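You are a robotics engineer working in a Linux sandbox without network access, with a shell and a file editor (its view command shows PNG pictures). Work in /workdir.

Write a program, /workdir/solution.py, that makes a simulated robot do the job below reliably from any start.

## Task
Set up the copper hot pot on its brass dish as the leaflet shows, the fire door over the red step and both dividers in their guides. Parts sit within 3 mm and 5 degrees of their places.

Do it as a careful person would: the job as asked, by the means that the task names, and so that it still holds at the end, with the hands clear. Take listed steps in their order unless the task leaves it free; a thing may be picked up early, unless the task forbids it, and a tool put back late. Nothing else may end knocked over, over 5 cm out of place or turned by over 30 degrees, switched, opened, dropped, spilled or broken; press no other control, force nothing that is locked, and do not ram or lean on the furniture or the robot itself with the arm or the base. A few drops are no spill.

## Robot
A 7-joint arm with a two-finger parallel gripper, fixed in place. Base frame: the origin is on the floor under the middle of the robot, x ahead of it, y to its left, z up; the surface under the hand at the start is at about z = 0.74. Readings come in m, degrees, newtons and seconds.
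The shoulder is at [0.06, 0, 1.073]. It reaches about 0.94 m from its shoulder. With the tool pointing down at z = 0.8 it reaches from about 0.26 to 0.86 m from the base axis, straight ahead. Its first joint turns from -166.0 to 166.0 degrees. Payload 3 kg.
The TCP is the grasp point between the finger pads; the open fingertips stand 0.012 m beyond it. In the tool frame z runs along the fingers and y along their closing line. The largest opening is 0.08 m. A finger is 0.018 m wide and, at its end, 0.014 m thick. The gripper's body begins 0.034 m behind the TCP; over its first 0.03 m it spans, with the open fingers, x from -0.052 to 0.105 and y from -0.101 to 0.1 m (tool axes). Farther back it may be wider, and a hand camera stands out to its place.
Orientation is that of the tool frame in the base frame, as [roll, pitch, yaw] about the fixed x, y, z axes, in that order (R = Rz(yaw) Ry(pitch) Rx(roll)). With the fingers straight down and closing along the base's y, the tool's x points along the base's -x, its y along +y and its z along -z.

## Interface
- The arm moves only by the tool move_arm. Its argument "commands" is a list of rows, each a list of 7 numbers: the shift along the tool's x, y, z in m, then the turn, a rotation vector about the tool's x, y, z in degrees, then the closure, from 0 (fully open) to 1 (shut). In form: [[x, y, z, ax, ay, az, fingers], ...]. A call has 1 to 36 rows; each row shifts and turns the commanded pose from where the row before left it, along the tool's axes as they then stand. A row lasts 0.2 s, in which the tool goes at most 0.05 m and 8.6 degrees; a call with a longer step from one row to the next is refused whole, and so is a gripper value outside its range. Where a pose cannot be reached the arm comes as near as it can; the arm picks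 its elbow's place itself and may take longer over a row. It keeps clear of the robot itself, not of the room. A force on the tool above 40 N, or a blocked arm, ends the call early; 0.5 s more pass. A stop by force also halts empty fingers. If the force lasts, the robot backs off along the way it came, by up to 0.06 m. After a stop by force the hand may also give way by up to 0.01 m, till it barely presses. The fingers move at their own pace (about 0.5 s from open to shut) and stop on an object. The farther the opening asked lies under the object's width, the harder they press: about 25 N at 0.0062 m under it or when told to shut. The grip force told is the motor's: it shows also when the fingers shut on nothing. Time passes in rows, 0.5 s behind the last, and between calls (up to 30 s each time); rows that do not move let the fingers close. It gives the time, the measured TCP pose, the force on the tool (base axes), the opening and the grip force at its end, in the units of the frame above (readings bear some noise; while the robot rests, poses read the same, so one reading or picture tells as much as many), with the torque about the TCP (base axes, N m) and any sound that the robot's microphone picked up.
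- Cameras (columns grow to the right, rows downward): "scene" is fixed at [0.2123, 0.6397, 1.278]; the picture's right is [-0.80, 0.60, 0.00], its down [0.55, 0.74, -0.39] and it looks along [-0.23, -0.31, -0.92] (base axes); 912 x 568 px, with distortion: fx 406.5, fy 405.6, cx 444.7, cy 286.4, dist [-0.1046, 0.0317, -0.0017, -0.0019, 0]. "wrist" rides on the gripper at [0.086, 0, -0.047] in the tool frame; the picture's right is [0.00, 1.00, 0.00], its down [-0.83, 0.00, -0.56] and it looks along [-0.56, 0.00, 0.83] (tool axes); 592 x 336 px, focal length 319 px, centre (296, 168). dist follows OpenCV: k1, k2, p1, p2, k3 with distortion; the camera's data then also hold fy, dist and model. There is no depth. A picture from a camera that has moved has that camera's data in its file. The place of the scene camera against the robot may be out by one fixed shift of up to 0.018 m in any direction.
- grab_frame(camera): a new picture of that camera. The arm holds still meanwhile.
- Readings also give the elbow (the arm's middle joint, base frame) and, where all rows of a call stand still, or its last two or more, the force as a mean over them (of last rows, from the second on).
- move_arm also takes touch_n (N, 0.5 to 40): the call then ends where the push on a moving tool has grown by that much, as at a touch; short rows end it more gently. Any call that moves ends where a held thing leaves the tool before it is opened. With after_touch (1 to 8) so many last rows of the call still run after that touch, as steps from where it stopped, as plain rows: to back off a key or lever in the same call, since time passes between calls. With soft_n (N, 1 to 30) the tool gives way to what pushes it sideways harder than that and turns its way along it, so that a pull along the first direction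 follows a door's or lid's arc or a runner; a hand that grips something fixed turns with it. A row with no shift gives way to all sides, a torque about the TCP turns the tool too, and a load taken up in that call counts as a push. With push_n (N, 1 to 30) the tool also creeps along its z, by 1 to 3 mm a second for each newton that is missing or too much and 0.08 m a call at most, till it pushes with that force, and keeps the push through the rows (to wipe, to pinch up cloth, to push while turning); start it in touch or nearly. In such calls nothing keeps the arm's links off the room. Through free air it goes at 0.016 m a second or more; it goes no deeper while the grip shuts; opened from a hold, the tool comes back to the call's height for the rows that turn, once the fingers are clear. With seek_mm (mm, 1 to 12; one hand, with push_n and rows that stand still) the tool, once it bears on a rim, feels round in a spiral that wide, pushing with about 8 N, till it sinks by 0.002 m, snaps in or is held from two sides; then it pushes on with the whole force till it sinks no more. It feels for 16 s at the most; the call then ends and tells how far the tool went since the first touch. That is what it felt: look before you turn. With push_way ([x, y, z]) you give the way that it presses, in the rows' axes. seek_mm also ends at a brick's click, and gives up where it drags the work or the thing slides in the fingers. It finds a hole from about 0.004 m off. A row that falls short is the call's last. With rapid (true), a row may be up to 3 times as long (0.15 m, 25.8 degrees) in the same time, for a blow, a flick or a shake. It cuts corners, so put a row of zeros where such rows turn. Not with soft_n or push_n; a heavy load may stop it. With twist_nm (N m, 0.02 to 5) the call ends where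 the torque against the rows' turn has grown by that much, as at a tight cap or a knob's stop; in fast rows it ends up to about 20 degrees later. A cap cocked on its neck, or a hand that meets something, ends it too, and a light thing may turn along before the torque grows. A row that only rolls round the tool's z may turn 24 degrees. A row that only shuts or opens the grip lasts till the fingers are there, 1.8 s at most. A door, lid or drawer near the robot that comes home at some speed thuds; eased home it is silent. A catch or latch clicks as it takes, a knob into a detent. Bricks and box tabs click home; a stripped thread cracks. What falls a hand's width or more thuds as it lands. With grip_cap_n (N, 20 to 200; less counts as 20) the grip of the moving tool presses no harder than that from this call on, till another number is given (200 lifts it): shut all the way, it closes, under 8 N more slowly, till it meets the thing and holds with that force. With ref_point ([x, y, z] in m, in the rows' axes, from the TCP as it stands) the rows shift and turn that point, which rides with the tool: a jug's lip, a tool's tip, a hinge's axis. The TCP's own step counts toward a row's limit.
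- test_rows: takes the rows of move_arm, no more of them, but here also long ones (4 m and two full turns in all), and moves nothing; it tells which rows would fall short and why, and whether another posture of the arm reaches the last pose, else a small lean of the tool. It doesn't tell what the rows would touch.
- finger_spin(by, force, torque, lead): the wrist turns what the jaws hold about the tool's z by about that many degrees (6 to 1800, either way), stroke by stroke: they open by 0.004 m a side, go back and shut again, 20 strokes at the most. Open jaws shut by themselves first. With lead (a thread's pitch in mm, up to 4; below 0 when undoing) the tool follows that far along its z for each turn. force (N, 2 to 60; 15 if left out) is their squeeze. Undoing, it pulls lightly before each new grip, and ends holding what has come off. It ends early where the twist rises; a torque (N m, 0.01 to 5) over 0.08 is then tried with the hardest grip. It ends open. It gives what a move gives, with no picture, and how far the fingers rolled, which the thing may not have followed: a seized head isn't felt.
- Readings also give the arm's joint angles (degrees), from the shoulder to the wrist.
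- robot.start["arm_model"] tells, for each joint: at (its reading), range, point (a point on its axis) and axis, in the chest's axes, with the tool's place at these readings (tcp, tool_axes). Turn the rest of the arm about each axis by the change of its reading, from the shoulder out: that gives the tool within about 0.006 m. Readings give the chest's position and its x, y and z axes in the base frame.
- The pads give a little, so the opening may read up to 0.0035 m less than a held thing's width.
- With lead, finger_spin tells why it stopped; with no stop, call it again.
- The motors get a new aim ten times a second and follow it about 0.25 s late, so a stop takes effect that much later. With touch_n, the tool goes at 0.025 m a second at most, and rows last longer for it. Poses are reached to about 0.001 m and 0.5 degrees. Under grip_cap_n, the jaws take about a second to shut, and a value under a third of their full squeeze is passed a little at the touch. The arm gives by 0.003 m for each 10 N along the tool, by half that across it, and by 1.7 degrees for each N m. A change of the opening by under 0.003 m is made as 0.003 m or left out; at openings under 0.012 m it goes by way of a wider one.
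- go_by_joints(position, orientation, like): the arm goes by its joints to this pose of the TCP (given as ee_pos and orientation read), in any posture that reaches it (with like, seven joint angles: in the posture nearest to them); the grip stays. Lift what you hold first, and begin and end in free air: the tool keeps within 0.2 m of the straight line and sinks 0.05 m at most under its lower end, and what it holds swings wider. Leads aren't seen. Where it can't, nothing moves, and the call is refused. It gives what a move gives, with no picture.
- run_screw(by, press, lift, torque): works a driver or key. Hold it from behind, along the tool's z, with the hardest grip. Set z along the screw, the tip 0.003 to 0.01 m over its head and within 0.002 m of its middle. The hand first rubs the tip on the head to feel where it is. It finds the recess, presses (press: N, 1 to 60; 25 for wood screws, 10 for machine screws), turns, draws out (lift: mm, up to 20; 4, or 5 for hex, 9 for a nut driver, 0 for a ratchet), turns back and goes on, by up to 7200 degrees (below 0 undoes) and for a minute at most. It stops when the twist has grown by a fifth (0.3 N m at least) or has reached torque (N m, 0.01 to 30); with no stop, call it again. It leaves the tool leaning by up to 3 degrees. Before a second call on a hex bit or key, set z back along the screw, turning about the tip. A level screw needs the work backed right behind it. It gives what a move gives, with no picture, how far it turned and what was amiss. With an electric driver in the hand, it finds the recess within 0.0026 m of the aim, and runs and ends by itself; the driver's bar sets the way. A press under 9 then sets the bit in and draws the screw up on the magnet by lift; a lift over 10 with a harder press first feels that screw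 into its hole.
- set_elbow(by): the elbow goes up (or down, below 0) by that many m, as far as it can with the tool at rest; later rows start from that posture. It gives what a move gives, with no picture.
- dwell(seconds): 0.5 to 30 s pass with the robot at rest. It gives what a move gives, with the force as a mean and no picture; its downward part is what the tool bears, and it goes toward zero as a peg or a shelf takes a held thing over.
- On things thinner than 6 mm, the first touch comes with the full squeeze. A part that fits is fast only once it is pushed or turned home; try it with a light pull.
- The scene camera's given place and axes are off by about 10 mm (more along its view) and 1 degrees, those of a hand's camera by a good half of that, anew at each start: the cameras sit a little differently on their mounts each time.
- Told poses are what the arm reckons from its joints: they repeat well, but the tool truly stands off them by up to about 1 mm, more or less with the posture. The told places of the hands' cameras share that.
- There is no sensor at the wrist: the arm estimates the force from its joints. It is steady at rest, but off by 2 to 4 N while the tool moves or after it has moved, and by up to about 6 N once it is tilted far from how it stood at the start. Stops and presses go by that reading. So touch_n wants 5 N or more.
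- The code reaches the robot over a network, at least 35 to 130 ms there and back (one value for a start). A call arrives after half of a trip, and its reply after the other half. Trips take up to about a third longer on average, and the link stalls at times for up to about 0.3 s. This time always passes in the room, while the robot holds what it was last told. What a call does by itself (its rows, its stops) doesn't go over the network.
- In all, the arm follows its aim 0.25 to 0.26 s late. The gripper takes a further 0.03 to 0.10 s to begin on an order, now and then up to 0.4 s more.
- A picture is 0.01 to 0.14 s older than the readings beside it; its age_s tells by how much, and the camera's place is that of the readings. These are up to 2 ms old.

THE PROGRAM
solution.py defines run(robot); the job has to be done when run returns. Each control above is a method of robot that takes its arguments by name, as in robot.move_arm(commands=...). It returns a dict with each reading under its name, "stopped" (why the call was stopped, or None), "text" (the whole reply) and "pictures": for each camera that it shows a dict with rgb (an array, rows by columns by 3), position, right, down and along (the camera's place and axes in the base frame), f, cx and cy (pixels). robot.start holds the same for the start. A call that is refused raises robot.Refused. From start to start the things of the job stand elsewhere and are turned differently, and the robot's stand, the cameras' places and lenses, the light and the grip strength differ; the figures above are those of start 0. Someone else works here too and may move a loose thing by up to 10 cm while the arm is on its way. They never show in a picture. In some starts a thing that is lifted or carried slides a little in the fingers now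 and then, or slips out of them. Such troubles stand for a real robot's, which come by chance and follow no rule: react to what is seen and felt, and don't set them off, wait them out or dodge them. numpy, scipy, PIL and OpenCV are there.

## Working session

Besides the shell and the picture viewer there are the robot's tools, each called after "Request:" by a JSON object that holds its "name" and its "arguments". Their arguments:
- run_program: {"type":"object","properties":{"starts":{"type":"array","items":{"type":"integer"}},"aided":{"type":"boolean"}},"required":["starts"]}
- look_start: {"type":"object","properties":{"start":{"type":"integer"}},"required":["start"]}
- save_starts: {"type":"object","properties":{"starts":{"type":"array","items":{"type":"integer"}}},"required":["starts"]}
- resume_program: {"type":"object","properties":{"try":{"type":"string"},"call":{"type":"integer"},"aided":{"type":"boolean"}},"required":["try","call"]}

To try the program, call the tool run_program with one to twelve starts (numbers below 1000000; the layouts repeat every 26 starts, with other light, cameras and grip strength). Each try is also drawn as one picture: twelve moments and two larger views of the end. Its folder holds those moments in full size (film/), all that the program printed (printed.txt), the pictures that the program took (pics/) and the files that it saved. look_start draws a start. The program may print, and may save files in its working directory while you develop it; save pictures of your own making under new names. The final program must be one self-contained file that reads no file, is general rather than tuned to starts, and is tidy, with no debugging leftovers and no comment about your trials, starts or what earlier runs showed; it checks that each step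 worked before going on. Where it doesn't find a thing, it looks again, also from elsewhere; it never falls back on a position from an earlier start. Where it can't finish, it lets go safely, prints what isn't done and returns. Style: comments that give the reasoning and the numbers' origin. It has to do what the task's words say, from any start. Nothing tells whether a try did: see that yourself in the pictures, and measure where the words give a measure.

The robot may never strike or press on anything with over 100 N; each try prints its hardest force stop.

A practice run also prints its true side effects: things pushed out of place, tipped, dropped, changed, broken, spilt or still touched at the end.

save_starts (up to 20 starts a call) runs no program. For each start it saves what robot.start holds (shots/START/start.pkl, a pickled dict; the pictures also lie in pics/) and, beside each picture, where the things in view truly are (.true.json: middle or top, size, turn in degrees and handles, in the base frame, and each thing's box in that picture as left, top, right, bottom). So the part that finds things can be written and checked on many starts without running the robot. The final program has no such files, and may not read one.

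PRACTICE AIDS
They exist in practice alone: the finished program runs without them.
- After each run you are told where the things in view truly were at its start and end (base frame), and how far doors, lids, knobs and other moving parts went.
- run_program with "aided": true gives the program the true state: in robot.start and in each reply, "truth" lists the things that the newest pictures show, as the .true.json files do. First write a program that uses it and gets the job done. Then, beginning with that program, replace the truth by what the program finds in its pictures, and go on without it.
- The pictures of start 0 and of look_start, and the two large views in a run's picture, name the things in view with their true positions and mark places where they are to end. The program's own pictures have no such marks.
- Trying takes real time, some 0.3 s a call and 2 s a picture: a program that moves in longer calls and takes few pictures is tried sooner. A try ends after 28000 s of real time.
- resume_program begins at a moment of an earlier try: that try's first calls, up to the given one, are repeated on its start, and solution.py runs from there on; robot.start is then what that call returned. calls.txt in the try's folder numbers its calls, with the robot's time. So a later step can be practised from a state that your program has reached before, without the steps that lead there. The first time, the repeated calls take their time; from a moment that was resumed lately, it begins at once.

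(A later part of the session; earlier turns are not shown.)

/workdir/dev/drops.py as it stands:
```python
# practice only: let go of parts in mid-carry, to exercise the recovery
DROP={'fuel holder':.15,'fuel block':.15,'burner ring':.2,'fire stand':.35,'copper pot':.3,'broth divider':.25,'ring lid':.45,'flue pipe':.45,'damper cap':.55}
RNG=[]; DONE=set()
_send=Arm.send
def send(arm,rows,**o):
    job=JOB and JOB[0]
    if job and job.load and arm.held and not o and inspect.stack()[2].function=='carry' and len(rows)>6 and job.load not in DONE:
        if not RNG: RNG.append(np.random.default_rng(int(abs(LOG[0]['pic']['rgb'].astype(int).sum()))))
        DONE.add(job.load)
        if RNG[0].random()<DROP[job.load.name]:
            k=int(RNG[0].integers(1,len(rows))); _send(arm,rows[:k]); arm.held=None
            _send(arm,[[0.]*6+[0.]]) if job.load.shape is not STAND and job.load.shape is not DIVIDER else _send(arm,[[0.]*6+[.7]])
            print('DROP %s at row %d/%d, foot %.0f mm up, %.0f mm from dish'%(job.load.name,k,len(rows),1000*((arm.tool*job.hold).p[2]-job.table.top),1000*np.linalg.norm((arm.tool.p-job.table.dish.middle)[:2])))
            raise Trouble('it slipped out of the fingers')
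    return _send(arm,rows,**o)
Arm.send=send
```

```bash
cd /workdir && cat src/f_table.py
```

```text
# ---------------------------------------------------------------- the table

class Table:
    """The board, what is known to stand on it, and the room that this leaves."""

    WALL = -0.52   # in the board's frame; the true wall is some 0.05 m farther left

    def __init__(self):
        self.parts = leaflet()
        self.dish = self.parts[0]
        self.board = None   # its pose; its foot is the table's top
        self.racks = []     # the poses of dividers in the racks

    @property
    def top(self):
        """The height of the board's top."""
        return self.board.p[2] + BOARD.height

    @property
    def stack(self):
        """The parts that are in place on the dish."""
        return [part for part in self.parts if part.placed and part.base]

    def things(self, *but):
        """The shapes and poses of all that stands on the board, but for these parts."""
        found = [(shape, self.board * place) for shape, place in BOARD.fittings]
        for part in self.parts:
            if part.pose and part not in but:
                found.append((part.shape, part.pose))
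                found += [(shape, part.pose * place) for shape, place in part.shape.fittings]
        return found

    def twins(self, part):
        """The other parts of its kind whose places are known."""
        return [p for p in self.parts if p.shape is part.shape and p is not part and p.pose]

    def room(self, points, *but):
        """How far the points are from the nearest thing, leaving out these parts."""
        x, y, z = self.board.local(points).T
        # The table's top, the wall, and the leaflet, which stands 0.03 m behind the board's
        # left half and leans back.
        gaps = [z.min(), x.min() - self.WALL, np.maximum(0.2 + 0.3 * z - y, x - 0.1).min()]
        for shape, pose in [(BOARD, self.board)] + self.things(*but):
            rough = np.linalg.norm(points - pose(shape.middle), axis=1) - shape.span
            near = rough < 0.03
            gaps.append(shape.distance(pose.local(points[near])).min() if near.any() else rough.min())
        return min(gaps)

    def hand_room(self, tool, opening, but=None):
        return self.room(arm_points(tool, opening), but)

    def swept_room(self, points, way, length, but):
        """The room of points that go along a direction, in steps of 3 mm that miss no thin rim."""
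        shifts = np.arange(0.003, length, 0.003)[:, None, None] * way
        return self.room((points + shifts).reshape(-1, 3), but)

    def close_room(self, tool, opening, but):
        """The hand's room on the last 18 mm of its ways to a pose."""
        return min(self.swept_room(arm_points(tool, opening), way, 0.02, but) for way in (UP, -tool.axis))

    def way_out(self, tool, opening, part, load):
        """How far a hand under the pot's rim has to draw back along its fingers before it can
        rise, and the room that it has on that way with the points of its load."""
        hand = arm_points(tool, opening)
        for run in (0.045, 0.07, 0.1, 0.13):
            # The load begins in touch with what it lies against.
            room = min(self.swept_room(hand, -tool.axis, run, part),
                       self.swept_room(load, -tool.axis, run, part) + 0.003)
            both = np.concatenate([hand, load]) - run * tool.axis
            if room <= 0 or self.swept_room(both, UP, 0.12, part) > 0.01:
                return run, room
        return run, 0

    def passage(self, tool, opening, but):
        """The hand's room on its ways to and from a pose: along its fingers, and straight up."""
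        return min(self.hand_room(tool.shifted(rise * UP - back * tool.axis), opening, but)
                   for back, rise in ((0.02, 0), (0.045, 0), (0.045, 0.04), (0, 0.02), (0, 0.045), (0, 0.07)))

    def relief(self, but):
        """A function that gives the height of what lies under points, leaving out one part."""
        pitch, corner = 0.003, np.array([-0.66, -0.39])
        cells = lattice(np.arange(0, 1.32, pitch) + corner[0], np.arange(0, 0.78, pitch) + corner[1], [0])
        heights = (np.abs(cells[:, :2]) < BOARD.half[:2]).all(axis=1) * BOARD.height
        cells, rises = self.board(cells), np.arange(0, 0.26, 0.002)
        for shape, pose in self.things(but):
            near = np.linalg.norm((cells - pose(shape.middle))[:, :2], axis=1) < shape.span
            solid = shape.distance(pose.local(cells[near, None] + UP * rises[:, None])) < pitch / 2
            heights[near] = np.maximum(heights[near], (rises * solid).max(axis=1) - MM)
        heights = heights.reshape(-1, len(np.arange(0, 0.78, pitch))) + self.board.p[2]

        def height(points):
            index = np.round((self.board.local(points)[..., :2] - corner) / pitch).astype(int)
            return heights[tuple(np.moveaxis(np.clip(index, 0, np.array(heights.shape) - 1), -1, 0))]
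        return height

    def free_places(self, part, near=None, roll=0.0):
        """Points of the board where a part has room: roomy ones near a point first.

        That point is, as a rule, on the way to the dish and 0.55 m from the shoulder, where
        the hand can lean to all sides. The part may roll so far without leaving the board.
        """
        if near is None:
            near = np.array([*(SHOULDER + 0.55 * level(azimuth(self.dish.middle)))[:2], self.top])
        places = lattice(np.arange(-0.36, 0.37, 0.015), np.arange(-0.165, 0.17, 0.015), [BOARD.height])
        span = part.shape.span
        inside = np.abs(places[:, :2]) < BOARD.half[:2] - max(min(span, 0.05), roll)
        places = self.board(places[inside.all(axis=1)])
        gaps = np.full(len(places), 0.05)
        for shape, pose in self.things(part):
            middle = pose(shape.middle)
            radius = np.linalg.norm((pose(shape.hull) - middle)[:, :2], axis=1).max()
            # The gripper's body needs room too beside the pot on its stand, which is 0.16 m high.
            radius += 0.06 * (pose(shape.hull)[:, 2].max() > self.top + 0.13)
            gaps = np.minimum(gaps, np.linalg.norm((places - middle)[:, :2], axis=1) - radius - span)
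        worth = np.where(gaps > 0.005, 4 * gaps - np.linalg.norm(places - near, axis=1), -np.inf)
        return places[peaks(places, worth, 0.05, 12)]

    def free_spots(self, part, near=None):
        """Poses in which a part may be stood."""
        if part.shape is DIVIDER:
            return [rack for rack in self.racks if self.room(rack([[0, 0, 0.03]]), part) > 0.01]
        return [Pose(place) for place in self.free_places(part, near)]

    def over_dish(self, point, margin):
        return np.linalg.norm((point - self.dish.middle)[:2]) < DISH.radius + margin

    # ------------------------------------------------------------ ways through the air

    def lowest(self, points):
        """How far the points must be over their present height to pass all things by 20 mm.

        That is enough for the arm's cutting corners and for a load that slides down a little.
        """
        least = self.top + 0.02 - points[:, 2].min()
        rise = least + 0.28
        while rise > least:
            spare = self.room(points + rise * UP) - 0.02
            if spare < 0.003:
                return rise
            rise -= spare
        return least

    def route(self, start, goal, outline, load=None, bow=0.0, skew=1.0):
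        """Poses that lead over the things between two poses, and what that route costs.

        outline gives the points of the hand and its load for a pose. bow bends the route to
        one side, most of all early or late by skew. A load is kept as low as may be, and the
        cost is how far and how awkwardly it would fall, summed along the way.
        """
        way = between(start, goal, 0.025)
        shares = np.arange(1, len(way) + 1) / len(way)
        aside = bow * level(heading_of(goal.p - start.p) + 90)
        way = [tool.shifted(aside * np.sin(np.pi * share ** skew)) for tool, share in zip(way, shares)]
        way = [start] + [tool.shifted(self.board.R[:, 0] * max(
            self.WALL + 0.02 - self.board.local(outline(tool))[:, 0].min(), 0)) for tool in way]
        own = np.array([tool.p[2] for tool in way])
        ground = own + [self.top - outline(tool)[:, 2].min() for tool in way]
        clear = own + [self.lowest(outline(tool)) for tool in way]
        # Parts up to 29 mm high are passed over wherever someone may have put them.
        unknown = max([0.029] + [p.shape.height for p in self.parts if not p.pose and p is not load])
        need = np.maximum(clear, ground + unknown + 0.011)
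        need = np.maximum(need, np.maximum(np.r_[need[1:], 0], np.r_[0, need[:-1]]))
        keep = [0, -1] if load else slice(None)
        need[keep] = np.maximum(need, own)[keep]
        # No dipping between two high stretches.
        heights = np.minimum(np.maximum.accumulate(need), np.maximum.accumulate(need[::-1])[::-1])
        way = [Pose([*tool.p[:2], z], tool.R) for tool, z in zip(way, heights)]
        places = self.board.local(np.array([tool.p for tool in way]))
        astray = (np.abs(places[:, :2]) > BOARD.half[:2] - 0.03).any(axis=1) * 0.1
        risk = heights + clear - 2 * ground + astray + [bool(bow) and not reachable(tool) for tool in way]
        if load and load.shape.rolls:
            # It bounces and rolls about as far as it falls, and the table ends 0.04 m before the board.
            # A part on the floor is lost for good, so that counts as much as all else together.
            inland = np.maximum(places[:, 1] + BOARD.half[1] + 0.04, 0)
            risk += 1.4 * np.exp(-inland / np.maximum(heights - ground, 0.01))
        cost = risk[1:] @ np.linalg.norm(np.diff(places[:, :2], axis=0), axis=1)
        return [drawn_in(tool) for tool in way] + [goal], cost


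# ---------------------------------------------------------------- planning moves

# Take the part, at its pose start, with the grip and lower it to the goal, or so far short of
# it. It may first touch at the height entry over the goal; that is 0 on the open board. From the
# height guided on, it finds its seat by itself. With a run, the hand comes and leaves by so much
# along its fingers, as there is no room straight up.
Move = collections.namedtuple('Move', 'part grip goal entry short guided start run', defaults=[None, 0])

ROLL = 0.075   # a part that is laid on its side may roll on by half a turn or so


def hovering(goal, entry):
    """Where a carry ends and the lowering begins: 20 mm over the first touch, and over the racks."""
    return goal.shifted((max(entry, 0.015) + 0.02) * UP)


def first(count, things):
    return list(itertools.islice(things, count))


class Planner:
    """Works out moves on the table as it is known."""

    def __init__(self, table):
        self.table = table

    def move_to(self, part, grip, goals, entry=0.0, falls=(0.0,), spare=0.0):
        """The Move to the best of the goals, or None. The hand must pass all things by spare."""
        table = self.table
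        goals = [goal for goal in goals
                 if reachable(goal * grip.tool) and reachable(hovering(goal, entry) * grip.tool)]
        goals.sort(key=lambda goal: awkwardness(goal * grip.tool))
        for short, goal in itertools.product(falls, goals):
            tool = goal.shifted(short * UP) * grip.tool
            if (all(table.hand_room(tool, width, part) > 0.5 * MM for width in (grip.opening, grip.width))
                    and table.passage(tool, grip.opening, part) > spare
                    and table.close_room(tool, grip.opening, part) > 0.5 * MM):
                return Move(part, grip, goal, entry, short, max(falls))
        return None

    def standing(self, part, grip, spots):
        """The Move that stands a part, held like this, on one of the spots."""
        shape = part.shape
        if shape is DIVIDER:
            # A rack is 13 mm high. Half of that holds it while it slides down the rest.
            goals = [spot * upright((0, 0, 0), a) for spot in spots for a in (0, 180)]
            falls = np.arange(8) * MM
            return self.move_to(part, grip, goals, 0.014, falls, 0.003) if grip.lean < 66 else None
        # Where the hand cannot lean so far, a squat part may be let go on the edge of its
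        # foot, at up to two thirds of the tilt from which it rights itself.
        for tilt in np.arange(0, min(shape.rights * 2 / 3, grip.lean + 1), 6):
            R = turn(unit(np.cross(grip.tool.axis, -UP)), tilt)
            if grip.lean - tilt < 66:
                choices = ([(spot.p, yaw) for yaw in range(0, 360, 30)] for spot in spots)
                move = self.resting(part, grip, R, choices)
                if move:
                    return move
        return None

    def lying(self, part, grip, poses):
        """The Move that lays a part, held like this, on its side as one of these poses does."""
        down = grip.tool.axis * [1, part.shape is not DIVIDER, 0]
        if np.linalg.norm(down) < 0.5:
            return None
        R = turn(unit(np.cross(down, -UP)), part.shape.lies)
        choices = ([(pose(part.shape.middle), heading_of(pose.axis) - heading_of(R[:, 2]))] for pose in poses)
        return self.resting(part, grip, R, choices)

    def resting(self, part, grip, R, choices):
        """The Move that rests a part, tipped by R, on the board. Each choice lists places and yaws."""
        tipped = part.shape.posed(np.zeros(3), R)
        tipped = tipped.shifted(-UP * tipped(part.shape.hull)[:, 2].min())
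        lack = -(tipped * grip.tool)(hand_points(grip.opening))[:, 2].min()
        # Held by its edges, a divider is let go a little over the board.
        falls = np.arange(3 if part.shape is DIVIDER else 1) * MM
        for choice in choices if lack < falls[-1] - 0.5 * MM else ():
            goals = [upright([*place[:2], self.table.top], yaw) * tipped for place, yaw in choice]
            move = self.move_to(part, grip, goals, 0.0, falls, 0.008)
            if move:
                return move
        return None

    def access(self, part, tool, opening, spare):
        """The run of a Move that takes the part with the tool at this pose, and the hand's room.
        A run has to pass all things by spare."""
        table = self.table
        room = there = table.hand_room(tool, opening, part)
        for measure in (table.passage, table.close_room):
            room = min(room, measure(tool, opening, part)) if room > 0 else room
        if room > 0 or there <= 0:
            return 0, room
        run, room = table.way_out(tool, opening, part, part.pose(part.shape.hull))
        return run, min(room, there) * (room > spare)

    def best_move(self, part, grips, onward, spare=0.004):
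        """The handiest Move with one of the grips, or None. onward gives the Move for a grip."""
        def usable(start, grip):
            # The fingers point down by 30 degrees or more, and the gripper's body clears the part.
            tool, points = start * grip.tool, hand_points(grip.opening)
            return (tool.axis[2] < -0.5 and abs(tool.R[2, 1]) < 0.75 and reachable(tool)
                    and part.shape.distance(grip.tool(points[points[:, 2] < -0.03])).min() > 0.002)

        def price(start, grip):
            # A way of taking it that has come to nothing before costs more each time.
            return awkwardness(start * grip.tool) + grip.cost + 3 * part.tried(start * grip.tool) ** 2

        # The block is the same at both ends, so either will do for its top.
        starts = [part.pose] + [BLOCK.flipped(part.pose)] * (part.shape is BLOCK)
        priced = [(price(*way), *way) for way in itertools.product(starts, grips) if usable(*way)]
        least, best = np.inf, None
        for cost, start, grip in sorted(priced, key=lambda choice: choice[0]):
            if cost >= least:
                break
            run, room = self.access(part, start * grip.tool, grip.opening, spare)
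            # Places are known to about 1.5 mm. So 3 mm of room cost as much as a lean of
            # 14 degrees or a fall of 12 mm into the seat, and 8 mm cost nothing.
            cost += max(8 - room / MM, 0) ** 3 / 30
            move = room > 0 and cost < least and onward(grip)
            if move:
                # Letting go of a tilted part is a risk too.
                cost += move.short / 0.003 + (move.goal.tilt / 4 if move.goal.tilt < 80 else 0)
                if cost < least:
                    least, best = cost, move._replace(start=start, run=run)
        return best

    def move_in(self, part):
        """The Move that takes a part straight to its seat."""
        goals = part.goals()
        return self.best_move(part, part.grips(),
                              lambda grip: self.move_to(part, grip, goals, part.entry, part.falls))

    def move_up(self, part, spots):
        """The Move that stands a part on one of the spots."""
        return self.best_move(part, part.grips() + part.rescue_grips(),
                              lambda grip: self.standing(part, grip, spots))

    def move_round(self, part, spots):
        """The Move that lays a part on its side, so turned that it can then be stood up."""
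        table, shape = self.table, part.shape

        @functools.lru_cache
        def poses():
            places = table.free_places(part, roll=ROLL)[:4]
            # It is easiest to take with its top toward the robot and a little to one side.
            lying = (shape.posed(place, turn(UP, azimuth(place) + bearing) @ turn([0, 1, 0], shape.lies))
                     for place in places for bearing in (120, 150, 90, 225, 60, 270))
            lying = (pose.shifted(UP * (table.top - pose(shape.hull)[:, 2].min())) for pose in lying)
            return first(8, (pose for pose in lying if table.room(pose(shape.hull), part) > -MM
                             and part.suppose(pose, self.move_up, part, spots)))

        return self.best_move(part, part.rescue_grips() + part.grips(),
                              lambda grip: self.lying(part, grip, poses()))

    def move_out(self, part):
        """The Move that takes a part out into the open, lying as it does."""
        places = (p for p in self.table.free_places(part, roll=ROLL)
                  if np.linalg.norm(p - part.middle) > 0.06)
        choices = [[(place, yaw) for yaw in range(0, 360, 30)] for place in first(3, places)]
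        return self.best_move(part, part.pinches(),
                              lambda grip: self.resting(part, grip, part.pose.R, choices), spare=0)

    def own_move(self, part, direct=True):
        """The Move that puts a part in, or else stands, turns or shifts it so that this can follow."""
        move = direct and self.move_in(part)
        if not move:
            spots = self.table.free_spots(part)
            spots = first(4, (spot for spot in spots if part.suppose(spot, self.move_in, part)))
            move = spots and (self.move_up(part, spots) or self.move_round(part, spots)
                              or self.move_out(part))
        return move

    def hindrances(self, part):
        """The loose parts without any one of which this part could be moved, the nearest first."""
        others = [p for p in self.table.parts
                  if p.pose and not p.placed and p is not part and p.shape is not DIVIDER]
        others.sort(key=lambda p: p.shape.distance(p.pose.local(part.middle)))
        return (other for other in others if other.suppose(None, self.own_move, part))

    def move_away(self, other, part):
        """The Move that takes another part out of this one's way."""
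        spots = self.table.free_spots(other, other.middle + 0.1 * unit(other.middle - part.middle))
        spots = first(2, (spot for spot in spots if other.suppose(spot, self.own_move, part)))
        return self.move_up(other, spots)
```

```bash
cd /workdir && cat src/h_job.py
```

```text
# ---------------------------------------------------------------- the job

class Job:
    """Looks, plans and moves by turns, till each part is seen to sit in its place."""

    def __init__(self, robot):
        self.robot, self.arm, self.optics, self.table = robot, Arm(robot), Optics(), Table()
        self.finder, self.planner = Finder(self.table), Planner(self.table)
        self.load = None      # the part in the hand
        self.grip = None      # how it is held

    @property
    def hold(self):
        """The load's pose in the tool frame."""
        return self.grip.tool.inverse()

    def outline(self, tool):
        """Points on the outside of the hand and its load, with the tool at this pose."""
        points = arm_points(tool, self.arm.held or WIDE)
        return np.concatenate([points, (tool * self.hold)(self.load.shape.hull)]) if self.load else points

    def travel(self, goal):
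        """Take the empty hand to a pose, over the things in between."""
        if self.arm.tangled:
            self.arm.untangle()
        self.arm.move(*self.table.route(self.arm.tool, goal, self.outline)[0], stride=0.045)

    def carry(self, goal):
        """Lift the load clear and take it to a pose, by the route on which a fall would do least harm."""
        arm = self.arm
        lifted = drawn_in(arm.tool.shifted(-arm.run * arm.tool.axis if arm.run else 0.03 * UP))
        bows = (0.04, 0.08, 0.13) if self.load.shape.rolls else (0.04, 0.08)
        bends = [(0, 1), *((side * bow, skew) for bow in bows for side in (-1, 1) for skew in (0.5, 1, 2))]
        way, _ = min((self.table.route(lifted, goal, self.outline, self.load, *bend) for bend in bends),
                     key=lambda route: route[1])
        arm.move(lifted, stride=0.008)
        arm.run = 0
        arm.move(*way, stride=0.03)

    # ------------------------------------------------------------ looking

    def picture(self):
        return View(self.robot.grab_frame(camera='wrist')['pictures']['wrist'], self.arm.width, self.optics)

    def look(self, target, side, distance, pitch=56):
        """A picture of a point from a side, which counts from the board's far side.

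        Where the hand has no room there, it goes round and back as little as it needs.
        """
        bearing = wrap(self.table.board.yaw + 90 - azimuth(target)) + side
        changes = itertools.product(np.arange(0, 0.2, 0.02), np.arange(-105, 106, 15))
        for back, aside in sorted(changes, key=lambda c: c[0] / 0.02 + abs(c[1]) / 10):
            tool = viewpoint(target, np.clip(bearing + aside, BEARINGS[0] + 15, BEARINGS[1] - 15),
                             distance + back, pitch)
            if reachable(tool) and self.table.hand_room(tool, WIDE) > 0.025:
                self.arm.opening = WIDE
                self.travel(tool)
                return self.picture()
        raise Trouble('there is no room to look at it')

    def find_dish(self):
        """Sweep round from high up till the dish shows, and guess the board from it."""
        arm, table = self.arm, self.table
        # The hand starts over the table. From there it goes to the robot's front first, and
        # never far behind the robot, where the room is unknown.
        start = np.clip(azimuth(np.array(self.robot.start['ee_pos'])), -90, 90)
        if arm.tool.p[2] < 0.99:
            arm.rise()
        # Turning the hand swings the arm too, so it first gets away from the post unturned.
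        arm.move(Pose(lookout(start).p, arm.tool.R))
        for heading in np.clip(start + np.array([0, -35, 35, -70, 70]) * np.sign(start), -105, 105):
            arm.move(lookout(heading))
            view = self.picture()
            self.optics.wood = view.wood_tint()[1]
            # The table is at about 0.74 m, the board 12 mm thick.
            places = cloud(0.42, 0.006) + [*(SHOULDER + 0.62 * level(heading))[:2], 0.752]
            for i in peaks(places, view.scan(DISH, np.eye(3), places + DISH.middle), 0.05, 3):
                match = search(DISH, [view], [Pose(places[i])], cloud(0.009, 0.003, 0.018), 0.003, LEVEL)
                if match.believable and match.edges > 0.45 and match.seen > 0.7:
                    table.dish.pose = upright(match.pose.p, best_yaw(DISH, match.pose, [view]).yaw)
                    table.board = table.dish.pose * DISH_ON_BOARD.inverse()
                    return
        raise Trouble('it is nowhere to be seen')

    def calibrate(self):
        """Find the camera's slip on its mount from how the dish looks from all sides."""
        dish = self.table.dish
        views = [self.look(dish.middle, side, distance, pitch) for side, distance, pitch
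                 in ((-75, 0.25, 56), (0, 0.28, 42), (10, 0.2, 56), (90, 0.24, 72), (170, 0.25, 56))]
        self.optics.wood = max(view.wood_tint() for view in views)[1]
        firsts = [search(DISH, [view], [dish.pose], cloud(0.03, 0.003, 0.018), 0.003, LEVEL).pose
                  for view in views]
        firsts = [best_yaw(DISH, pose, [view]) for pose, view in zip(firsts, views)]
        pose = refine(DISH, upright(firsts[0].p, firsts[0].yaw), views, (0.03, 0.03, 0.03, 1e-3, 1e-3, 20),
                      reaches=(2, 4, 3, 2, 1.5, 1.5, 1.5), firsts=firsts)
        if min(Match(DISH, pose, [view]).edges for view in views) < 0.45:
            self.optics.slip = Pose()
            raise Trouble('its pictures do not agree')
        dish.pose, dish.placed = pose, True
        self.table.board = pose * DISH_ON_BOARD.inverse()

    def overview(self, side):
        """Three pictures that together show the whole board and the table round it."""
        board = self.table.board
        end = np.copysign(0.26, board.local(self.arm.tool.p)[0])   # the nearer end comes first
        return [self.look(board([x, -0.065, 0.03]), side, 0.38, 62) for x in (end, 0, -end)]

    def survey(self, views):
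        """Find the parts, the big ones first."""
        for part in sorted(self.table.parts, key=lambda p: -p.shape.radius):
            part.pose = part.pose or self.finder.spot(part, views)[0]

    def get_bearings(self):
        """Find the dish, the camera's slip, the board's outline and all the parts."""
        table = self.table
        self.find_dish()
        self.calibrate()
        views = self.overview(0)
        starts = [table.board * upright((0, 0, 0), a) for a in (0, -2, 2, -5, 5)]
        table.board = search(BOARD, views, starts, cloud(0.11, 0.004), 0.004, FLAT).pose
        table.racks = [table.board * rack for rack in RACKS]
        self.finder.notice(views)
        self.survey(views)
        return True

    def seek(self, part):
        """Search for a missing part: round its last place first, then on the whole table."""
        finder, pose, worth = self.finder, None, 0
        # Each new search looks from other sides.
        aside = (0, 70, -45, 130)[part.searches % 4]
        part.searches += 1
        if part.last is not None:
            views = [self.look(part.last, aside + side, 0.33, 62) for side in (25, -25)]
            finder.notice(views)
            pose, worth = finder.spot(part, views, part.last)
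        for side in (0, 50, -50):
            if worth > SURE or (pose and side):
                break
            views = self.overview(side)
            finder.notice(views)
            pose, worth = max((pose, worth), finder.spot(part, views), key=lambda find: find[1])
        part.pose = pose

    def locate(self, part):
        """Measure a part closely from two sides, and give the pictures."""
        for sides in ((55, -55), (100, -10), (140, 30)):
            if not part.pose:
                self.seek(part)
            if not part.pose:
                raise Trouble('it is nowhere to be seen')
            views = [self.look(part.middle, side, 0.15 + part.shape.radius) for side in sides]
            match = self.finder.measure(part, views)
            # Each picture must show it there, or it was moved between them.
            if match.believable and min(Match(part.shape, match.pose, [v]).edges for v in views) > 0.3:
                part.pose, part.last, part.searches = match.pose, None, 0
                if part.shape is DIVIDER:
                    self.finder.settle(part)
                return views
            part.misses.append(part.middle)
            part.lose()
        raise Trouble('its pictures do not agree')

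    def check_others(self, part, views):
        """Stop the step if these pictures show that another part has been moved."""
        known = [p for p in self.table.parts if p.pose]
        self.finder.notice(views, but=part)
        if not all(p.pose for p in known):
            raise Trouble('things round it have changed')

    # ------------------------------------------------------------ handling

    def approach(self, part, grip, run, views):
        """Bring the fingers to 45 mm from the grip, or to the start of their run, and take a last look."""
        shape, tool = part.shape, part.pose * grip.tool
        self.arm.opening = grip.opening
        for _ in range(2):
            self.travel(drawn_in(tool.shifted(-max(run, 0.045) * tool.axis)))
            if not self.arm.tangled:
                break
        view = self.picture()
        self.check_others(part, [view])
        self.finder.aim(views + [view], part)
        again = Match(shape, refine(shape, part.pose, [view], (0.003, 0.003, 0.001, 1, 1, 1)), [view])
        faint = again.edges < (0.5 if again.colour < 0.35 else 0.3)
        # With under 30 edge points in sight it is hidden, and the picture tells nothing.
        if again.count >= 30 and (faint or np.linalg.norm(again.pose.p - part.pose.p) > 0.003):
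            part.lose()
            raise Trouble('it is no longer where it was')
        part.pose = refine(shape, part.pose, views + [view], reaches=(2, 1.5, 1.5))
        if shape is DIVIDER:
            self.finder.settle(part)

    def take(self, part, grip):
        """Close the fingers on the part with this grip."""
        arm, tool = self.arm, part.pose * grip.tool
        if not arm.run:
            arm.move(tool.shifted(-0.03 * tool.axis), stride=0.01)
        if arm.feel(tool, 0.003, 8) > 0.003:
            raise Trouble('the fingers met something on their way down')
        if part.shape is DIVIDER and abs(part.pose.R[2, 0]) > 0.9999:
            # It lies flat and is only 3 mm thick: the fingertips go on till they feel what it lies on.
            if not arm.reading['stopped']:
                arm.feel(tool.shifted(-0.004 * UP), MM / 2, 6)
            part.pose = part.pose.shifted(UP * (arm.tool.p[2] - tool.p[2] + MM / 2))
        arm.set_fingers(0)
        if not grip.least < arm.width < grip.width + 0.004:
            arm.set_fingers(grip.opening)
            raise Trouble('the fingers did not close on it')
        # Closing centres the part between the pads; along them it stays as it stood.
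        hold = grip.tool.inverse()
        hold = hold.shifted((arm.tool.local(part.pose.p) - hold.p) * [1, 0, 1])
        arm.held, self.load, self.grip, part.pose = arm.width, part, Grip(hold.inverse(), grip.width), None

    def lower(self, move):
        """Lower the load by touch to the move's goal.

        Where it meets a rim on its way, it is tried again 1.5 mm to each side, and at last
        where it got deepest. If that is past the rim, it has slid down in the fingers and is home.
        """
        arm, tool = self.arm, move.goal * self.grip.tool
        asides = [np.zeros(3)] + [1.5 * MM * level(move.goal.yaw + a) for a in (0, 180, 90, 270)]
        over, stops = move.entry + 0.004, []
        # On the open board it goes on till it touches. A seat is not pressed, lest the stack shift.
        deepest = move.short if move.entry or move.short else -0.003
        for last in [False] * len(asides) + [True]:
            aside = asides[np.argmin(stops) if last else len(stops)]
            if arm.feel(tool.shifted(aside + max(over, 0.006) * UP), 0.004, 12) < 0.002:
                arm.feel(tool.shifted(aside + deepest * UP), MM, 6)
            stops.append(arm.tool.p[2] - tool.p[2])
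            slid = last and stops[-1] < move.entry - 0.003
            if stops[-1] < move.guided + 0.003 or slid or not move.entry:
                return
            over = max(move.entry, stops[-1]) + 0.004
            arm.move(tool.shifted(aside + over * UP), stride=0.008)
        raise Trouble('it does not go in')

    def deliver(self, move):
        """Carry the load to the move's goal, let go and back away."""
        goal = move.goal
        self.carry(hovering(goal, move.entry) * self.grip.tool)
        self.lower(move)
        self.arm.set_fingers(self.grip.opening)
        # What is let go on the edge of its foot falls back on it.
        self.load.pose = upright([*goal.p[:2], self.table.top], goal.yaw) if 5 < goal.tilt < 50 else goal
        self.load.seatings += bool(move.entry)
        self.load = None
        self.arm.back_off()

    # ------------------------------------------------------------ the steps

    def check_stack(self):
        """After a knock: follow the dish, should it have slid, and doubt the parts in sight on it."""
        dish, stack = self.table.dish, self.table.stack
        hidden = [other for part in self.table.parts if part.placed or part.knocked for other in part.hides]
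        if dish not in hidden:
            match = self.finder.measure(dish, [self.look(dish.middle, side, 0.235) for side in (55, -55)])
            # Two pictures tell its place to 1.5 mm, and its turn to 5 degrees if the step is half hidden.
            if match.believable and (np.linalg.norm((match.pose.p - dish.pose.p)[:2]) > 1.5 * MM
                                     or abs(wrap(match.pose.yaw - dish.pose.yaw)) > 5):
                slide = upright([*match.pose.p[:2], dish.pose.p[2]], match.pose.yaw) * dish.pose.inverse()
                for part in [dish] + stack:
                    part.pose = slide * part.pose
        for part in stack:
            part.placed, part.knocked = part in hidden, part not in hidden

    def make(self, move, views):
        """Carry out a move, if there is one, and tell whether there was."""
        if move:
            move.part.pose = move.start
            move.part.reaches.append(move.start * move.grip.tool)
            self.approach(move.part, move.grip, move.run, views)
            self.arm.run = move.run
            self.take(move.part, move.grip)
            self.deliver(move)
        return bool(move)

    def make_room(self, part):
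        """Take away the loose part that keeps the hand from this one."""
        for other in self.planner.hindrances(part):
            views = self.locate(other)
            if self.make(self.planner.move_away(other, part), views):
                return
        raise Trouble('there is no way to take hold of it')

    def uncover_lid(self, flue, views):
        """Take the flue off again if it has pushed the lid from its place, and tell whether it had."""
        table = self.table
        lid = next(part for part in table.parts if part.shape is LID)
        if not lid.placed:
            return False
        lid.pose = self.finder.follow(lid, views)
        # That is the task's 3 mm, less 0.3 mm for the measuring.
        if lid.seated() or np.linalg.norm((lid.pose.p - table.dish.pose.p)[:2]) < 2.7 * MM:
            return False
        lid.base.pose = self.finder.follow(lid.base, views)
        lid.placed = not self.make(self.planner.own_move(flue, direct=False), views)
        return not lid.placed

    def fit_in(self, part):
        """See whether the part sits in its place. If it does not, bring it there or nearer to that."""
        table, planner = self.table, self.planner
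        for other in table.parts:
            if not other.pose and other is not part and other.searches < 2:
                self.seek(other)
        views = self.locate(part)
        self.check_others(part, views)
        twin = next((p for p in table.twins(part) if not p.placed), None)
        if part.seated():
            part.knocked = False
            part.placed = not (part.shape is FLUE and self.uncover_lid(part, views))
        elif part.knocked:
            # A broad part that lies on the stack hides it, and so is first put aside.
            hides = part.shape.radius > 0.027 and table.over_dish(part.middle, 0)
            if not (hides and self.make(planner.own_move(part, direct=False), views)):
                part.knocked = False
                self.check_stack()
        elif twin and twin.pose.tilt < 20 < part.pose.tilt and not table.over_dish(part.middle, 0):
            # A divider that stands goes first, which frees its rack for one that lies on the board.
            part.pose, twin.pose = twin.pose, part.pose
        elif not self.make(planner.own_move(part), views):
            self.make_room(part)

    def recover(self):
        """After trouble: get the hand empty and up out of the way."""
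        arm, table = self.arm, self.table
        if self.load and table.over_dish(arm.tool.p, self.load.shape.radius + 0.02):
            self.load.knocked = True
        mishaps = Trouble, self.robot.Refused
        if arm.held:
            move = self.planner.standing(self.load, self.grip, table.free_spots(self.load, arm.tool.p))
            with contextlib.suppress(*mishaps):
                if move:
                    self.deliver(move)
        if arm.held:
            # With no better place for it, lower it where it is till it rests on something.
            with contextlib.suppress(*mishaps):
                arm.feel(Pose([*arm.tool.p[:2], table.top], arm.tool.R), 0.003, 8)
                arm.set_fingers(self.grip.opening)
        if self.load:
            self.load.last = np.array([*(arm.tool * self.hold)(self.load.shape.middle)[:2], table.top])
            self.load = None
        with contextlib.suppress(*mishaps):
            arm.back_off()

    def attempt(self, name, step, *arguments):
        """Take a step and tell whether it is done; where it goes wrong, say why and recover."""
        try:
            return step(*arguments)
        except (Trouble, self.robot.Refused) as trouble:
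            print(f'{name}: {trouble}')
            if isinstance(trouble, Bumped) and self.table.stack:
                self.next_part().knocked = True
            self.recover()
            return False

    def next_part(self):
        """The first part that is not in place; but after a knock the stack is gone through from the top."""
        knocked = [p for p in self.table.parts if p.knocked]
        return next(iter(knocked[::-1] + [p for p in self.table.parts if not p.placed]), None)

    def work(self):
        """Work through the leaflet till all is in place, or a part has had all its tries."""
        if not any(self.attempt(DISH.name, self.get_bearings) for _ in range(3)):
            return
        tries = collections.Counter()
        for part in iter(self.next_part, None):
            # A part takes two tries as a rule, one to move it and one to check it, and up to five more
            # for each fall. Four searches have looked for it from all sides.
            tries[part] += 1
            if tries[part] > 20 or part.searches > 4:
                return
            self.attempt(part.name, self.fit_in, part)


def run(robot):
    job = Job(robot)
    job.work()
    with contextlib.suppress(robot.Refused):
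        job.arm.rise()
    left = [part.name for part in job.table.parts if not part.placed]
    print('Not done. Not in place: ' + ', '.join(left) if left else 'The hot pot is set up.')
```

```bash
cd /workdir && cat src/g_finder.py; ls runs | tail -20
```

```text
# ---------------------------------------------------------------- finding parts in pictures

SURE = 25   # a find that is worth more needs no comparing with others


class Finder:
    """Finds the table's parts in pictures."""

    def __init__(self, table):
        self.table = table

    def aim(self, views, part):
        """Let the pictures allow for all that may hide this part."""
        for view in views:
            view.blockers = self.table.things(part)

    def attitudes(self, part, fallen):
        """The ways in which a part may be turned: a few as a rule, but any after a fall.

        They lie so close together that no point of the part is more than about 8 mm off.
        """
        shape = part.shape
        known = [R @ part.pose.R for R in leanings([0, 8], 8)] if part.pose else []
        if shape is DIVIDER:
            loose = [R @ turn(UP, a) @ turn([0, 1, 0], 90)
                     for R in leanings([0, 20, 40, 60, 80], 25) for a in range(0, 90, 15)]
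            # Thin as it is, it may also come to stand on an edge.
            loose += [turn(UP, a) @ turn([1, 0, 0], flip) for a in range(0, 180, 12) for flip in (0, 90)]
            return known + [self.table.board.R] + loose * fallen
        if shape.radius < 0.05:
            return known + (leanings(range(0, 181, 18), 20) if fallen else leanings([0, 14, 28, 90], 16))
        if fallen and shape is STAND:
            return known + leanings(range(0, 91, 10), 11)
        if fallen and shape is not DISH:
            return known + leanings(range(0, 65, 8), 9)
        return known + leanings([0, 6, 12], 8)

    def fit(self, part, views, starts, span):
        """The best Match of a part within span of the poses to start from."""
        shape, fallen = part.shape, part.last is not None
        self.aim(views, part)
        matches = [search(shape, views, starts, cloud(span, 0.003, 0.009), 0.003, keep=4 + len(starts) // 40)]
        if part.pose:
            matches.append(search(shape, views, [part.pose], cloud(5 * MM, MM, MM), MM, NEAR))
        pose = max(matches, key=lambda m: m.score).pose
        if fallen:
            # A finer round, also with the other ends that it may have come to rest on.
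            for pose in [pose] + [shape.flipped(pose, degrees) for degrees in shape.flips]:
                starts = [pose.turned(R, pose(shape.middle)) for R in leanings([0, 7], 8)]
                matches.append(search(shape, views, starts, cloud(0.006, 0.002, 0.004), 0.002, keep=2))
        if shape.keys is not None:
            matches = [Match(shape, refine(shape, best_yaw(shape, m.pose, views), views), views)
                       for m in (matches if fallen else [max(matches, key=lambda m: m.score)])]
        # In doubt it stands the right way up.
        match = max(matches, key=lambda m: m.score * (1 + 0.05 * m.pose.axis[2]))
        if fallen:
            match.believable &= (self.possible(part, match.pose)
                                 and self.covered(part, match.pose, views) < match.score / 3)
        if shape is BLOCK and match.pose.tilt > 90:
            match.pose = shape.flipped(match.pose)
        return match

    def measure(self, part, views):
        """The best Match of a part in close pictures of the place where it should be."""
        shape, fallen = part.shape, part.last is not None
        starts = [shape.posed(part.middle, R) for R in self.attitudes(part, fallen)]
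        match = self.fit(part, views, starts, 0.018)
        if fallen and shape is DIVIDER:
            # The outline of its underside, 3 mm off, makes for near misses: try all round the find.
            starts = [match.pose.turned(R, match.pose(shape.middle)) for R in leanings([0, 4, 8, 12], 5)]
            finer = search(shape, views, starts, cloud(0.004, MM, 0.007), MM, keep=12)
            match = finer if finer.believable and self.possible(part, finer.pose) else match
        return match

    def follow(self, part, views):
        """The pose of a part that may have slid by a few mm."""
        self.aim(views, part)
        match = search(part.shape, views, [part.pose], cloud(5 * MM, MM, MM), MM, NEAR)
        return match.pose if match.believable else part.pose

    def covered(self, part, pose, views):
        """How much of the bigger parts' score a part at this pose would hide.

        Where they show right through it, its edges are only borrowed from them.
        """
        total = 0
        for other in self.table.parts:
            if other.pose and other not in self.lesser(part):
                for sign, extra in ((1, []), (-1, [(part.shape, pose)])):
                    for view in views:
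                        view.blockers = self.table.things(part, other) + extra
                    total += sign * Match(other.shape, other.pose, views).score
        self.aim(views, part)
        return total

    def places(self, part, near):
        """Where a part may be: within 0.14 m of a point, or else anywhere beside the others.
        Their height is halfway between the table's and the board's."""
        across, along = np.arange(-0.5, 0.5, 0.006), np.arange(-0.24, 0.24, 0.006)
        places = self.table.board(lattice(across, along, [0.009]))
        if near is not None:
            return places[np.linalg.norm((places - near)[:, :2], axis=1) < 0.14]
        for other in self.table.parts:
            if other.pose and other is not part and other.shape is not DIVIDER:
                places = places[np.linalg.norm((places - other.middle)[:, :2], axis=1) > other.shape.radius]
        return places

    def outline_leads(self, part, views, places, turns, relief):
        """Groups of poses at which the pictures show something of the part's outline.

        It is tried on the board, and with a relief also on top of what stands there.
        """
        shape, found = part.shape, []
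        for R in turns:
            hull = (shape.hull - shape.middle) @ R.T
            middles = places - UP * hull[:, 2].min()
            if relief:
                rises = (relief(middles[:, None] + hull[::3]) - hull[::3, 2]).max(axis=1) - middles[:, 2]
                middles = np.concatenate([middles, (middles + rises[:, None] * UP)[rises > 0.008]])
            scores = sum(view.scan(shape, R, middles) for view in views)
            found += [(scores[i], middles[i], R) for i in peaks(middles, scores, 0.03, 6)]
        found.sort(key=lambda lead: -lead[0])
        scores, middles, turns = (np.array(column) for column in zip(*found))
        groups = [np.flatnonzero(np.linalg.norm(middles - middles[i], axis=1) < 0.02)
                  for i in peaks(middles, scores, 0.02, 6)]
        return [[shape.posed(middles[k], turns[k]) for k in group[:8]] for group in groups]

    def leads(self, part, views, near):
        """Groups of poses from which to start fits for a missing part, the likeliest first."""
        table, shape = self.table, part.shape
        places, turns = self.places(part, near), self.attitudes(part, part.last is not None)
        relief = table.relief(part) if near is not None else None
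        if shape is DIVIDER:
            yield from ([rack] for rack in table.free_spots(part))
        if relief and part.base and part.base.placed:
            yield [part.place()]
        if shape.radius < 0.05:
            # Small parts show best by their colour.
            feet = places
            if relief:
                rises = relief(places) - places[:, 2]
                feet = np.concatenate([places, (places + rises[:, None] * UP)[rises > 0.008]])
            for i in peaks(feet, spots(shape, views, feet + shape.middle), 0.03, 8):
                poses = [shape.posed(feet[i], R) for R in turns]
                yield [pose.shifted(UP * (feet[i, 2] - pose(shape.hull)[:, 2].min())) for pose in poses]
        if relief:
            yield from self.outline_leads(part, views, places, turns, relief)
        elif shape.radius > 0.05:
            # Far from where it fell, a big part stands, or has rolled there.
            rough = leanings([0, 90] if shape is STAND and part.last is not None else [0], 11)
            for group in self.outline_leads(part, views, places, rough, None):
                yield group + [shape.posed(group[0](shape.middle), R) for R in self.attitudes(part, False)]

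    def spot(self, part, views, near=None):
        """The likeliest pose of a missing part in these pictures, or None, and what that is worth."""
        best, found = 3, None   # a divider seen from afar, the faintest part, is worth 4 or more
        for starts in self.leads(part, views, near):
            match = self.fit(part, views, starts, 0.015)
            # What a close look has not borne out counts half each time, and what would be
            # partly hidden by other things counts only for its share that is not.
            misses = sum(np.linalg.norm(match.pose(part.shape.middle) - miss) < 0.025 for miss in part.misses)
            for view in views:
                view.blockers = []
            bare = match.count / max(Match(part.shape, match.pose, views).count, 1)
            worth = match.score * (match.edges - CHANCE) * bare / 2 ** misses
            if match.believable and worth > best and self.possible(part, match.pose):
                best, found = worth, match.pose
                if worth > SURE:
                    break
        return found, best

    def lesser(self, part):
        """The part and those smaller than it, which its fall may have knocked out of their places."""
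        return [p for p in self.table.parts if p.shape.radius < part.shape.radius and p.base] + [part]

    def possible(self, part, pose):
        """Whether a part could rest so: neither afloat, nor sunk in, nor in another's place."""
        table, shape = self.table, part.shape
        points = pose(np.concatenate([shape.hull, shape.edges[:, 0]]))
        if part.last is None or shape is DIVIDER:
            free = table.room(points, part) > -0.008   # racks and guides are taken for solid
        else:
            # The walls are thin: what reaches through one is told by no small shift setting it free.
            free = any(table.room(points + shift, *self.lesser(part)) > -MM
                       for shift in cloud(0.004, 0.002, 0.006))
        taken = any(np.linalg.norm(twin.middle - pose(shape.middle)) < 0.015 for twin in table.twins(part))
        return free and not taken and table.room(points, part) < 0.008

    def settle(self, divider):
        """A divider that lies rests on what is under it; one in a rack shows where the slot is."""
        table, pose = self.table, divider.pose
        if pose.tilt > 60:
            if abs(pose.R[2, 0]) > 0.99 and divider.middle[2] < table.top + 0.004:
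                pose = pose.turned(swing(pose.R[:, 0], np.sign(pose.R[2, 0]) * UP), divider.middle)
            divider.pose = pose.shifted(-UP * table.room(pose(DIVIDER.hull), divider))
        for i, rack in enumerate(table.racks):
            if np.linalg.norm(divider.middle - rack(DIVIDER.middle)) < 0.004:
                table.racks[i] = Pose([*pose.p[:2], rack.p[2]], rack.R)

    def notice(self, views, but=None):
        """Give up the places of loose parts which these pictures should show and do not.

        The dish counts as loose till the first part sits on it.
        """
        loose = [p for p in self.table.parts if not p.placed and not p.knocked]
        for part in loose + [self.table.dish] * (not self.table.stack):
            if not part.pose or part is but:
                continue
            # From less than 17 degrees above, a part shows too little of its rims to be judged.
            above = [view for view in views if unit(view.camera.p - part.middle)[2] > 0.3]
            self.aim(above, part)
            sight = Match(part.shape, part.pose, above)
            if sight.count < 60 or sight.seen < 0.3:
                continue
            # What was seen from afar only may be 5 mm off.
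            match = search(part.shape, above, [part.pose], cloud(0.006, 0.002, 0.004), 0.002, NEAR)
            match = max(sight, match, key=lambda m: m.score)
            shifted = np.linalg.norm(match.pose(part.shape.middle) - part.middle)
            # Bright metal mirrors its neighbours, so a wrong colour counts only with weak edges.
            if match.edges < (0.55 if match.colour < 0.35 else 0.3) or (part.placed and shifted > 0.004):
                print(f'{part.name}: it has been moved')
                part.lose()
            elif match.believable and not part.placed:
                part.pose = match.pose


040_start1054
041_start1045
042_start1045
043_start1045
044_start1045
045_start1045
046_start1045
047_start1045
048_start1044
049_start1055
049_start1056
049_start1057
049_start1058
049_start1059
049_start1060
049_start1061
049_start1062
049_start1063
049_start1064
051_start1058
```

```bash
cd /workdir && ls -la runs | tail -6; ls runs/051_start1058 | head; cat runs/051_start1058/printed.txt | head -30; tail -5 runs/051_start1058/calls.txt; echo ----; cat runs/049_start1064/printed.txt; wc -l runs/049_start1064/calls.txt; tail -30 solution.py; cat dev/build.sh
```

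```text
drwxr-xr-x   4 agent agent 4096 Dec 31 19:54 049_start1060
drwxr-xr-x   4 agent agent 4096 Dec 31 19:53 049_start1061
drwxr-xr-x   4 agent agent 4096 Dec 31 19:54 049_start1062
drwxr-xr-x   4 agent agent 4096 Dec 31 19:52 049_start1063
drwxr-xr-x   4 agent agent 4096 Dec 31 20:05 049_start1064
drwxr-xr-x   3 agent agent 4096 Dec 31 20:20 051_start1058
calls.txt
film
film.png
printed.txt
solution.py
start [-0.1801, 0.451, 1.0613] [117.  -6.   1. 127.   0.  59. 118.] [0.0357, 0.0451, 1.3959] stopped in row 2: the arm was blocked (arm near the robot's body); the commanded pose is now the measured one
same Bumped [-0.18, 0.4508, 1.0627] [117.  -6.   1. 127.   0.  59. 118.] [0.036, 0.044, 1.396] stopped in row 2: the arm was blocked (arm near the robot's body); the commanded pose is now the measured one
same Bumped [-0.1801, 0.4509, 1.0643] [116.  -6.   2. 126.   0.  59. 118.] [0.036, 0.044, 1.396] stopped in row 2: the arm was blocked (arm near the robot's body); the commanded pose is now the measured one
front [0.1406, 0.4523, 1.0795] [101. -16. -20. 134.  -6.  62.  85.] [0.09, -0.0089, 1.398] None
front [0.1394, 0.4533, 1.0793] [101. -16. -20. 134.  -6.  61.  85.] [0.09, -0.0089, 1.398] None
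turn [0.1394, 0.4532, 1.0812] [112. -18. -30. 134. -10.  62.   8.] [0.1081, -0.0111, 1.396] None
to 100 [-0.0196, 0.4523, 1.0801] [121. -16. -20. 134.  -6.  62.   5.] [0.0919, 0.0021, 1.3978] None
to 110 [-0.0976, 0.4333, 1.0797] [125. -16. -14. 134.  -4.  61.   4.] [0.081, 0.004, 1.399] None
to 118 [-0.1554, 0.4057, 1.0805] [134. -16. -15. 134.  -5.  62.   3.] [0.083, 0.0069, 1.3991] None
to 125 Trouble [-0.1798, 0.3914, 1.0801] [160. -19. -36. 134. -13.  62.  10.] [0.116, 0.031, 1.3929] None
to 135 Trouble [-0.1796, 0.3915, 1.0802] [160. -19. -36. 134. -13.  62.  10.] [0.116, 0.031, 1.3929] None
front [0.1405, 0.4526, 1.079] [126. -21. -42. 134. -16.  63.  12.] [0.138, -0.0132, 1.3899] None
8 12.5 s move_arm
9 13.8 s move_arm
10 15.6 s move_arm
11 16.4 s move_arm
12 19.1 s move_arm
----
flue pipe: it does not go in
damper cap: it slipped out of the fingers
damper cap: its pictures do not agree
damper cap: its pictures do not agree
Not done. Not in place: damper cap
345 runs/049_start1064/calls.txt
            if tries[part] > 20 or part.searches > 4:
                return
            self.attempt(part.name, self.fit_in, part)


def run(robot):
    job = Job(robot)
    job.work()
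    with contextlib.suppress(robot.Refused):
        job.arm.rise()
    left = [part.name for part in job.table.parts if not part.placed]
    print('Not done. Not in place: ' + ', '.join(left) if left else 'The hot pot is set up.')

def run(robot):
    arm=Arm(robot)
    def show(t): r=arm.reading; print(t,r['ee_pos'],np.round(r['joint angles']),r['elbow'],r.get('stopped'))
    def tr(t,*g):
        try: arm.move(*g)
        except Exception as e: t+=' '+type(e).__name__
        show(t)
    show('start')
    h=azimuth(arm.tool.p)
    for i in range(2):
        tr('same',Pose([*arm.tool.p[:2],1.08],arm.tool.R),Pose([*(SHOULDER+0.46*level(h))[:2],1.08],pointing_down(h)))
    for i in range(2):
        tr('front',Pose([*(SHOULDER+0.46*level(80))[:2],1.08],arm.tool.R))
    tr('turn',Pose([*(SHOULDER+0.46*level(80))[:2],1.08],pointing_down(80)))
    for a in (100,110,118,125,135):
        tr('to %d'%a,Pose([*(SHOULDER+0.46*level(a))[:2],1.08],pointing_down(a)))
    tr('front',Pose([*(SHOULDER+0.46*level(80))[:2],1.08],pointing_down(80)))
#!/bin/bash
cd /workdir; cat src/[0a-z]_*.py > solution.py
if [ "$1" = drops ]; then sed '/^#DROPS/r dev/drops.py' dev/tail.py >> solution.py
elif [ "$1" != final ]; then cat dev/tail.py >> solution.py; fi
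python3 -m py_compile solution.py && wc -l solution.py
```

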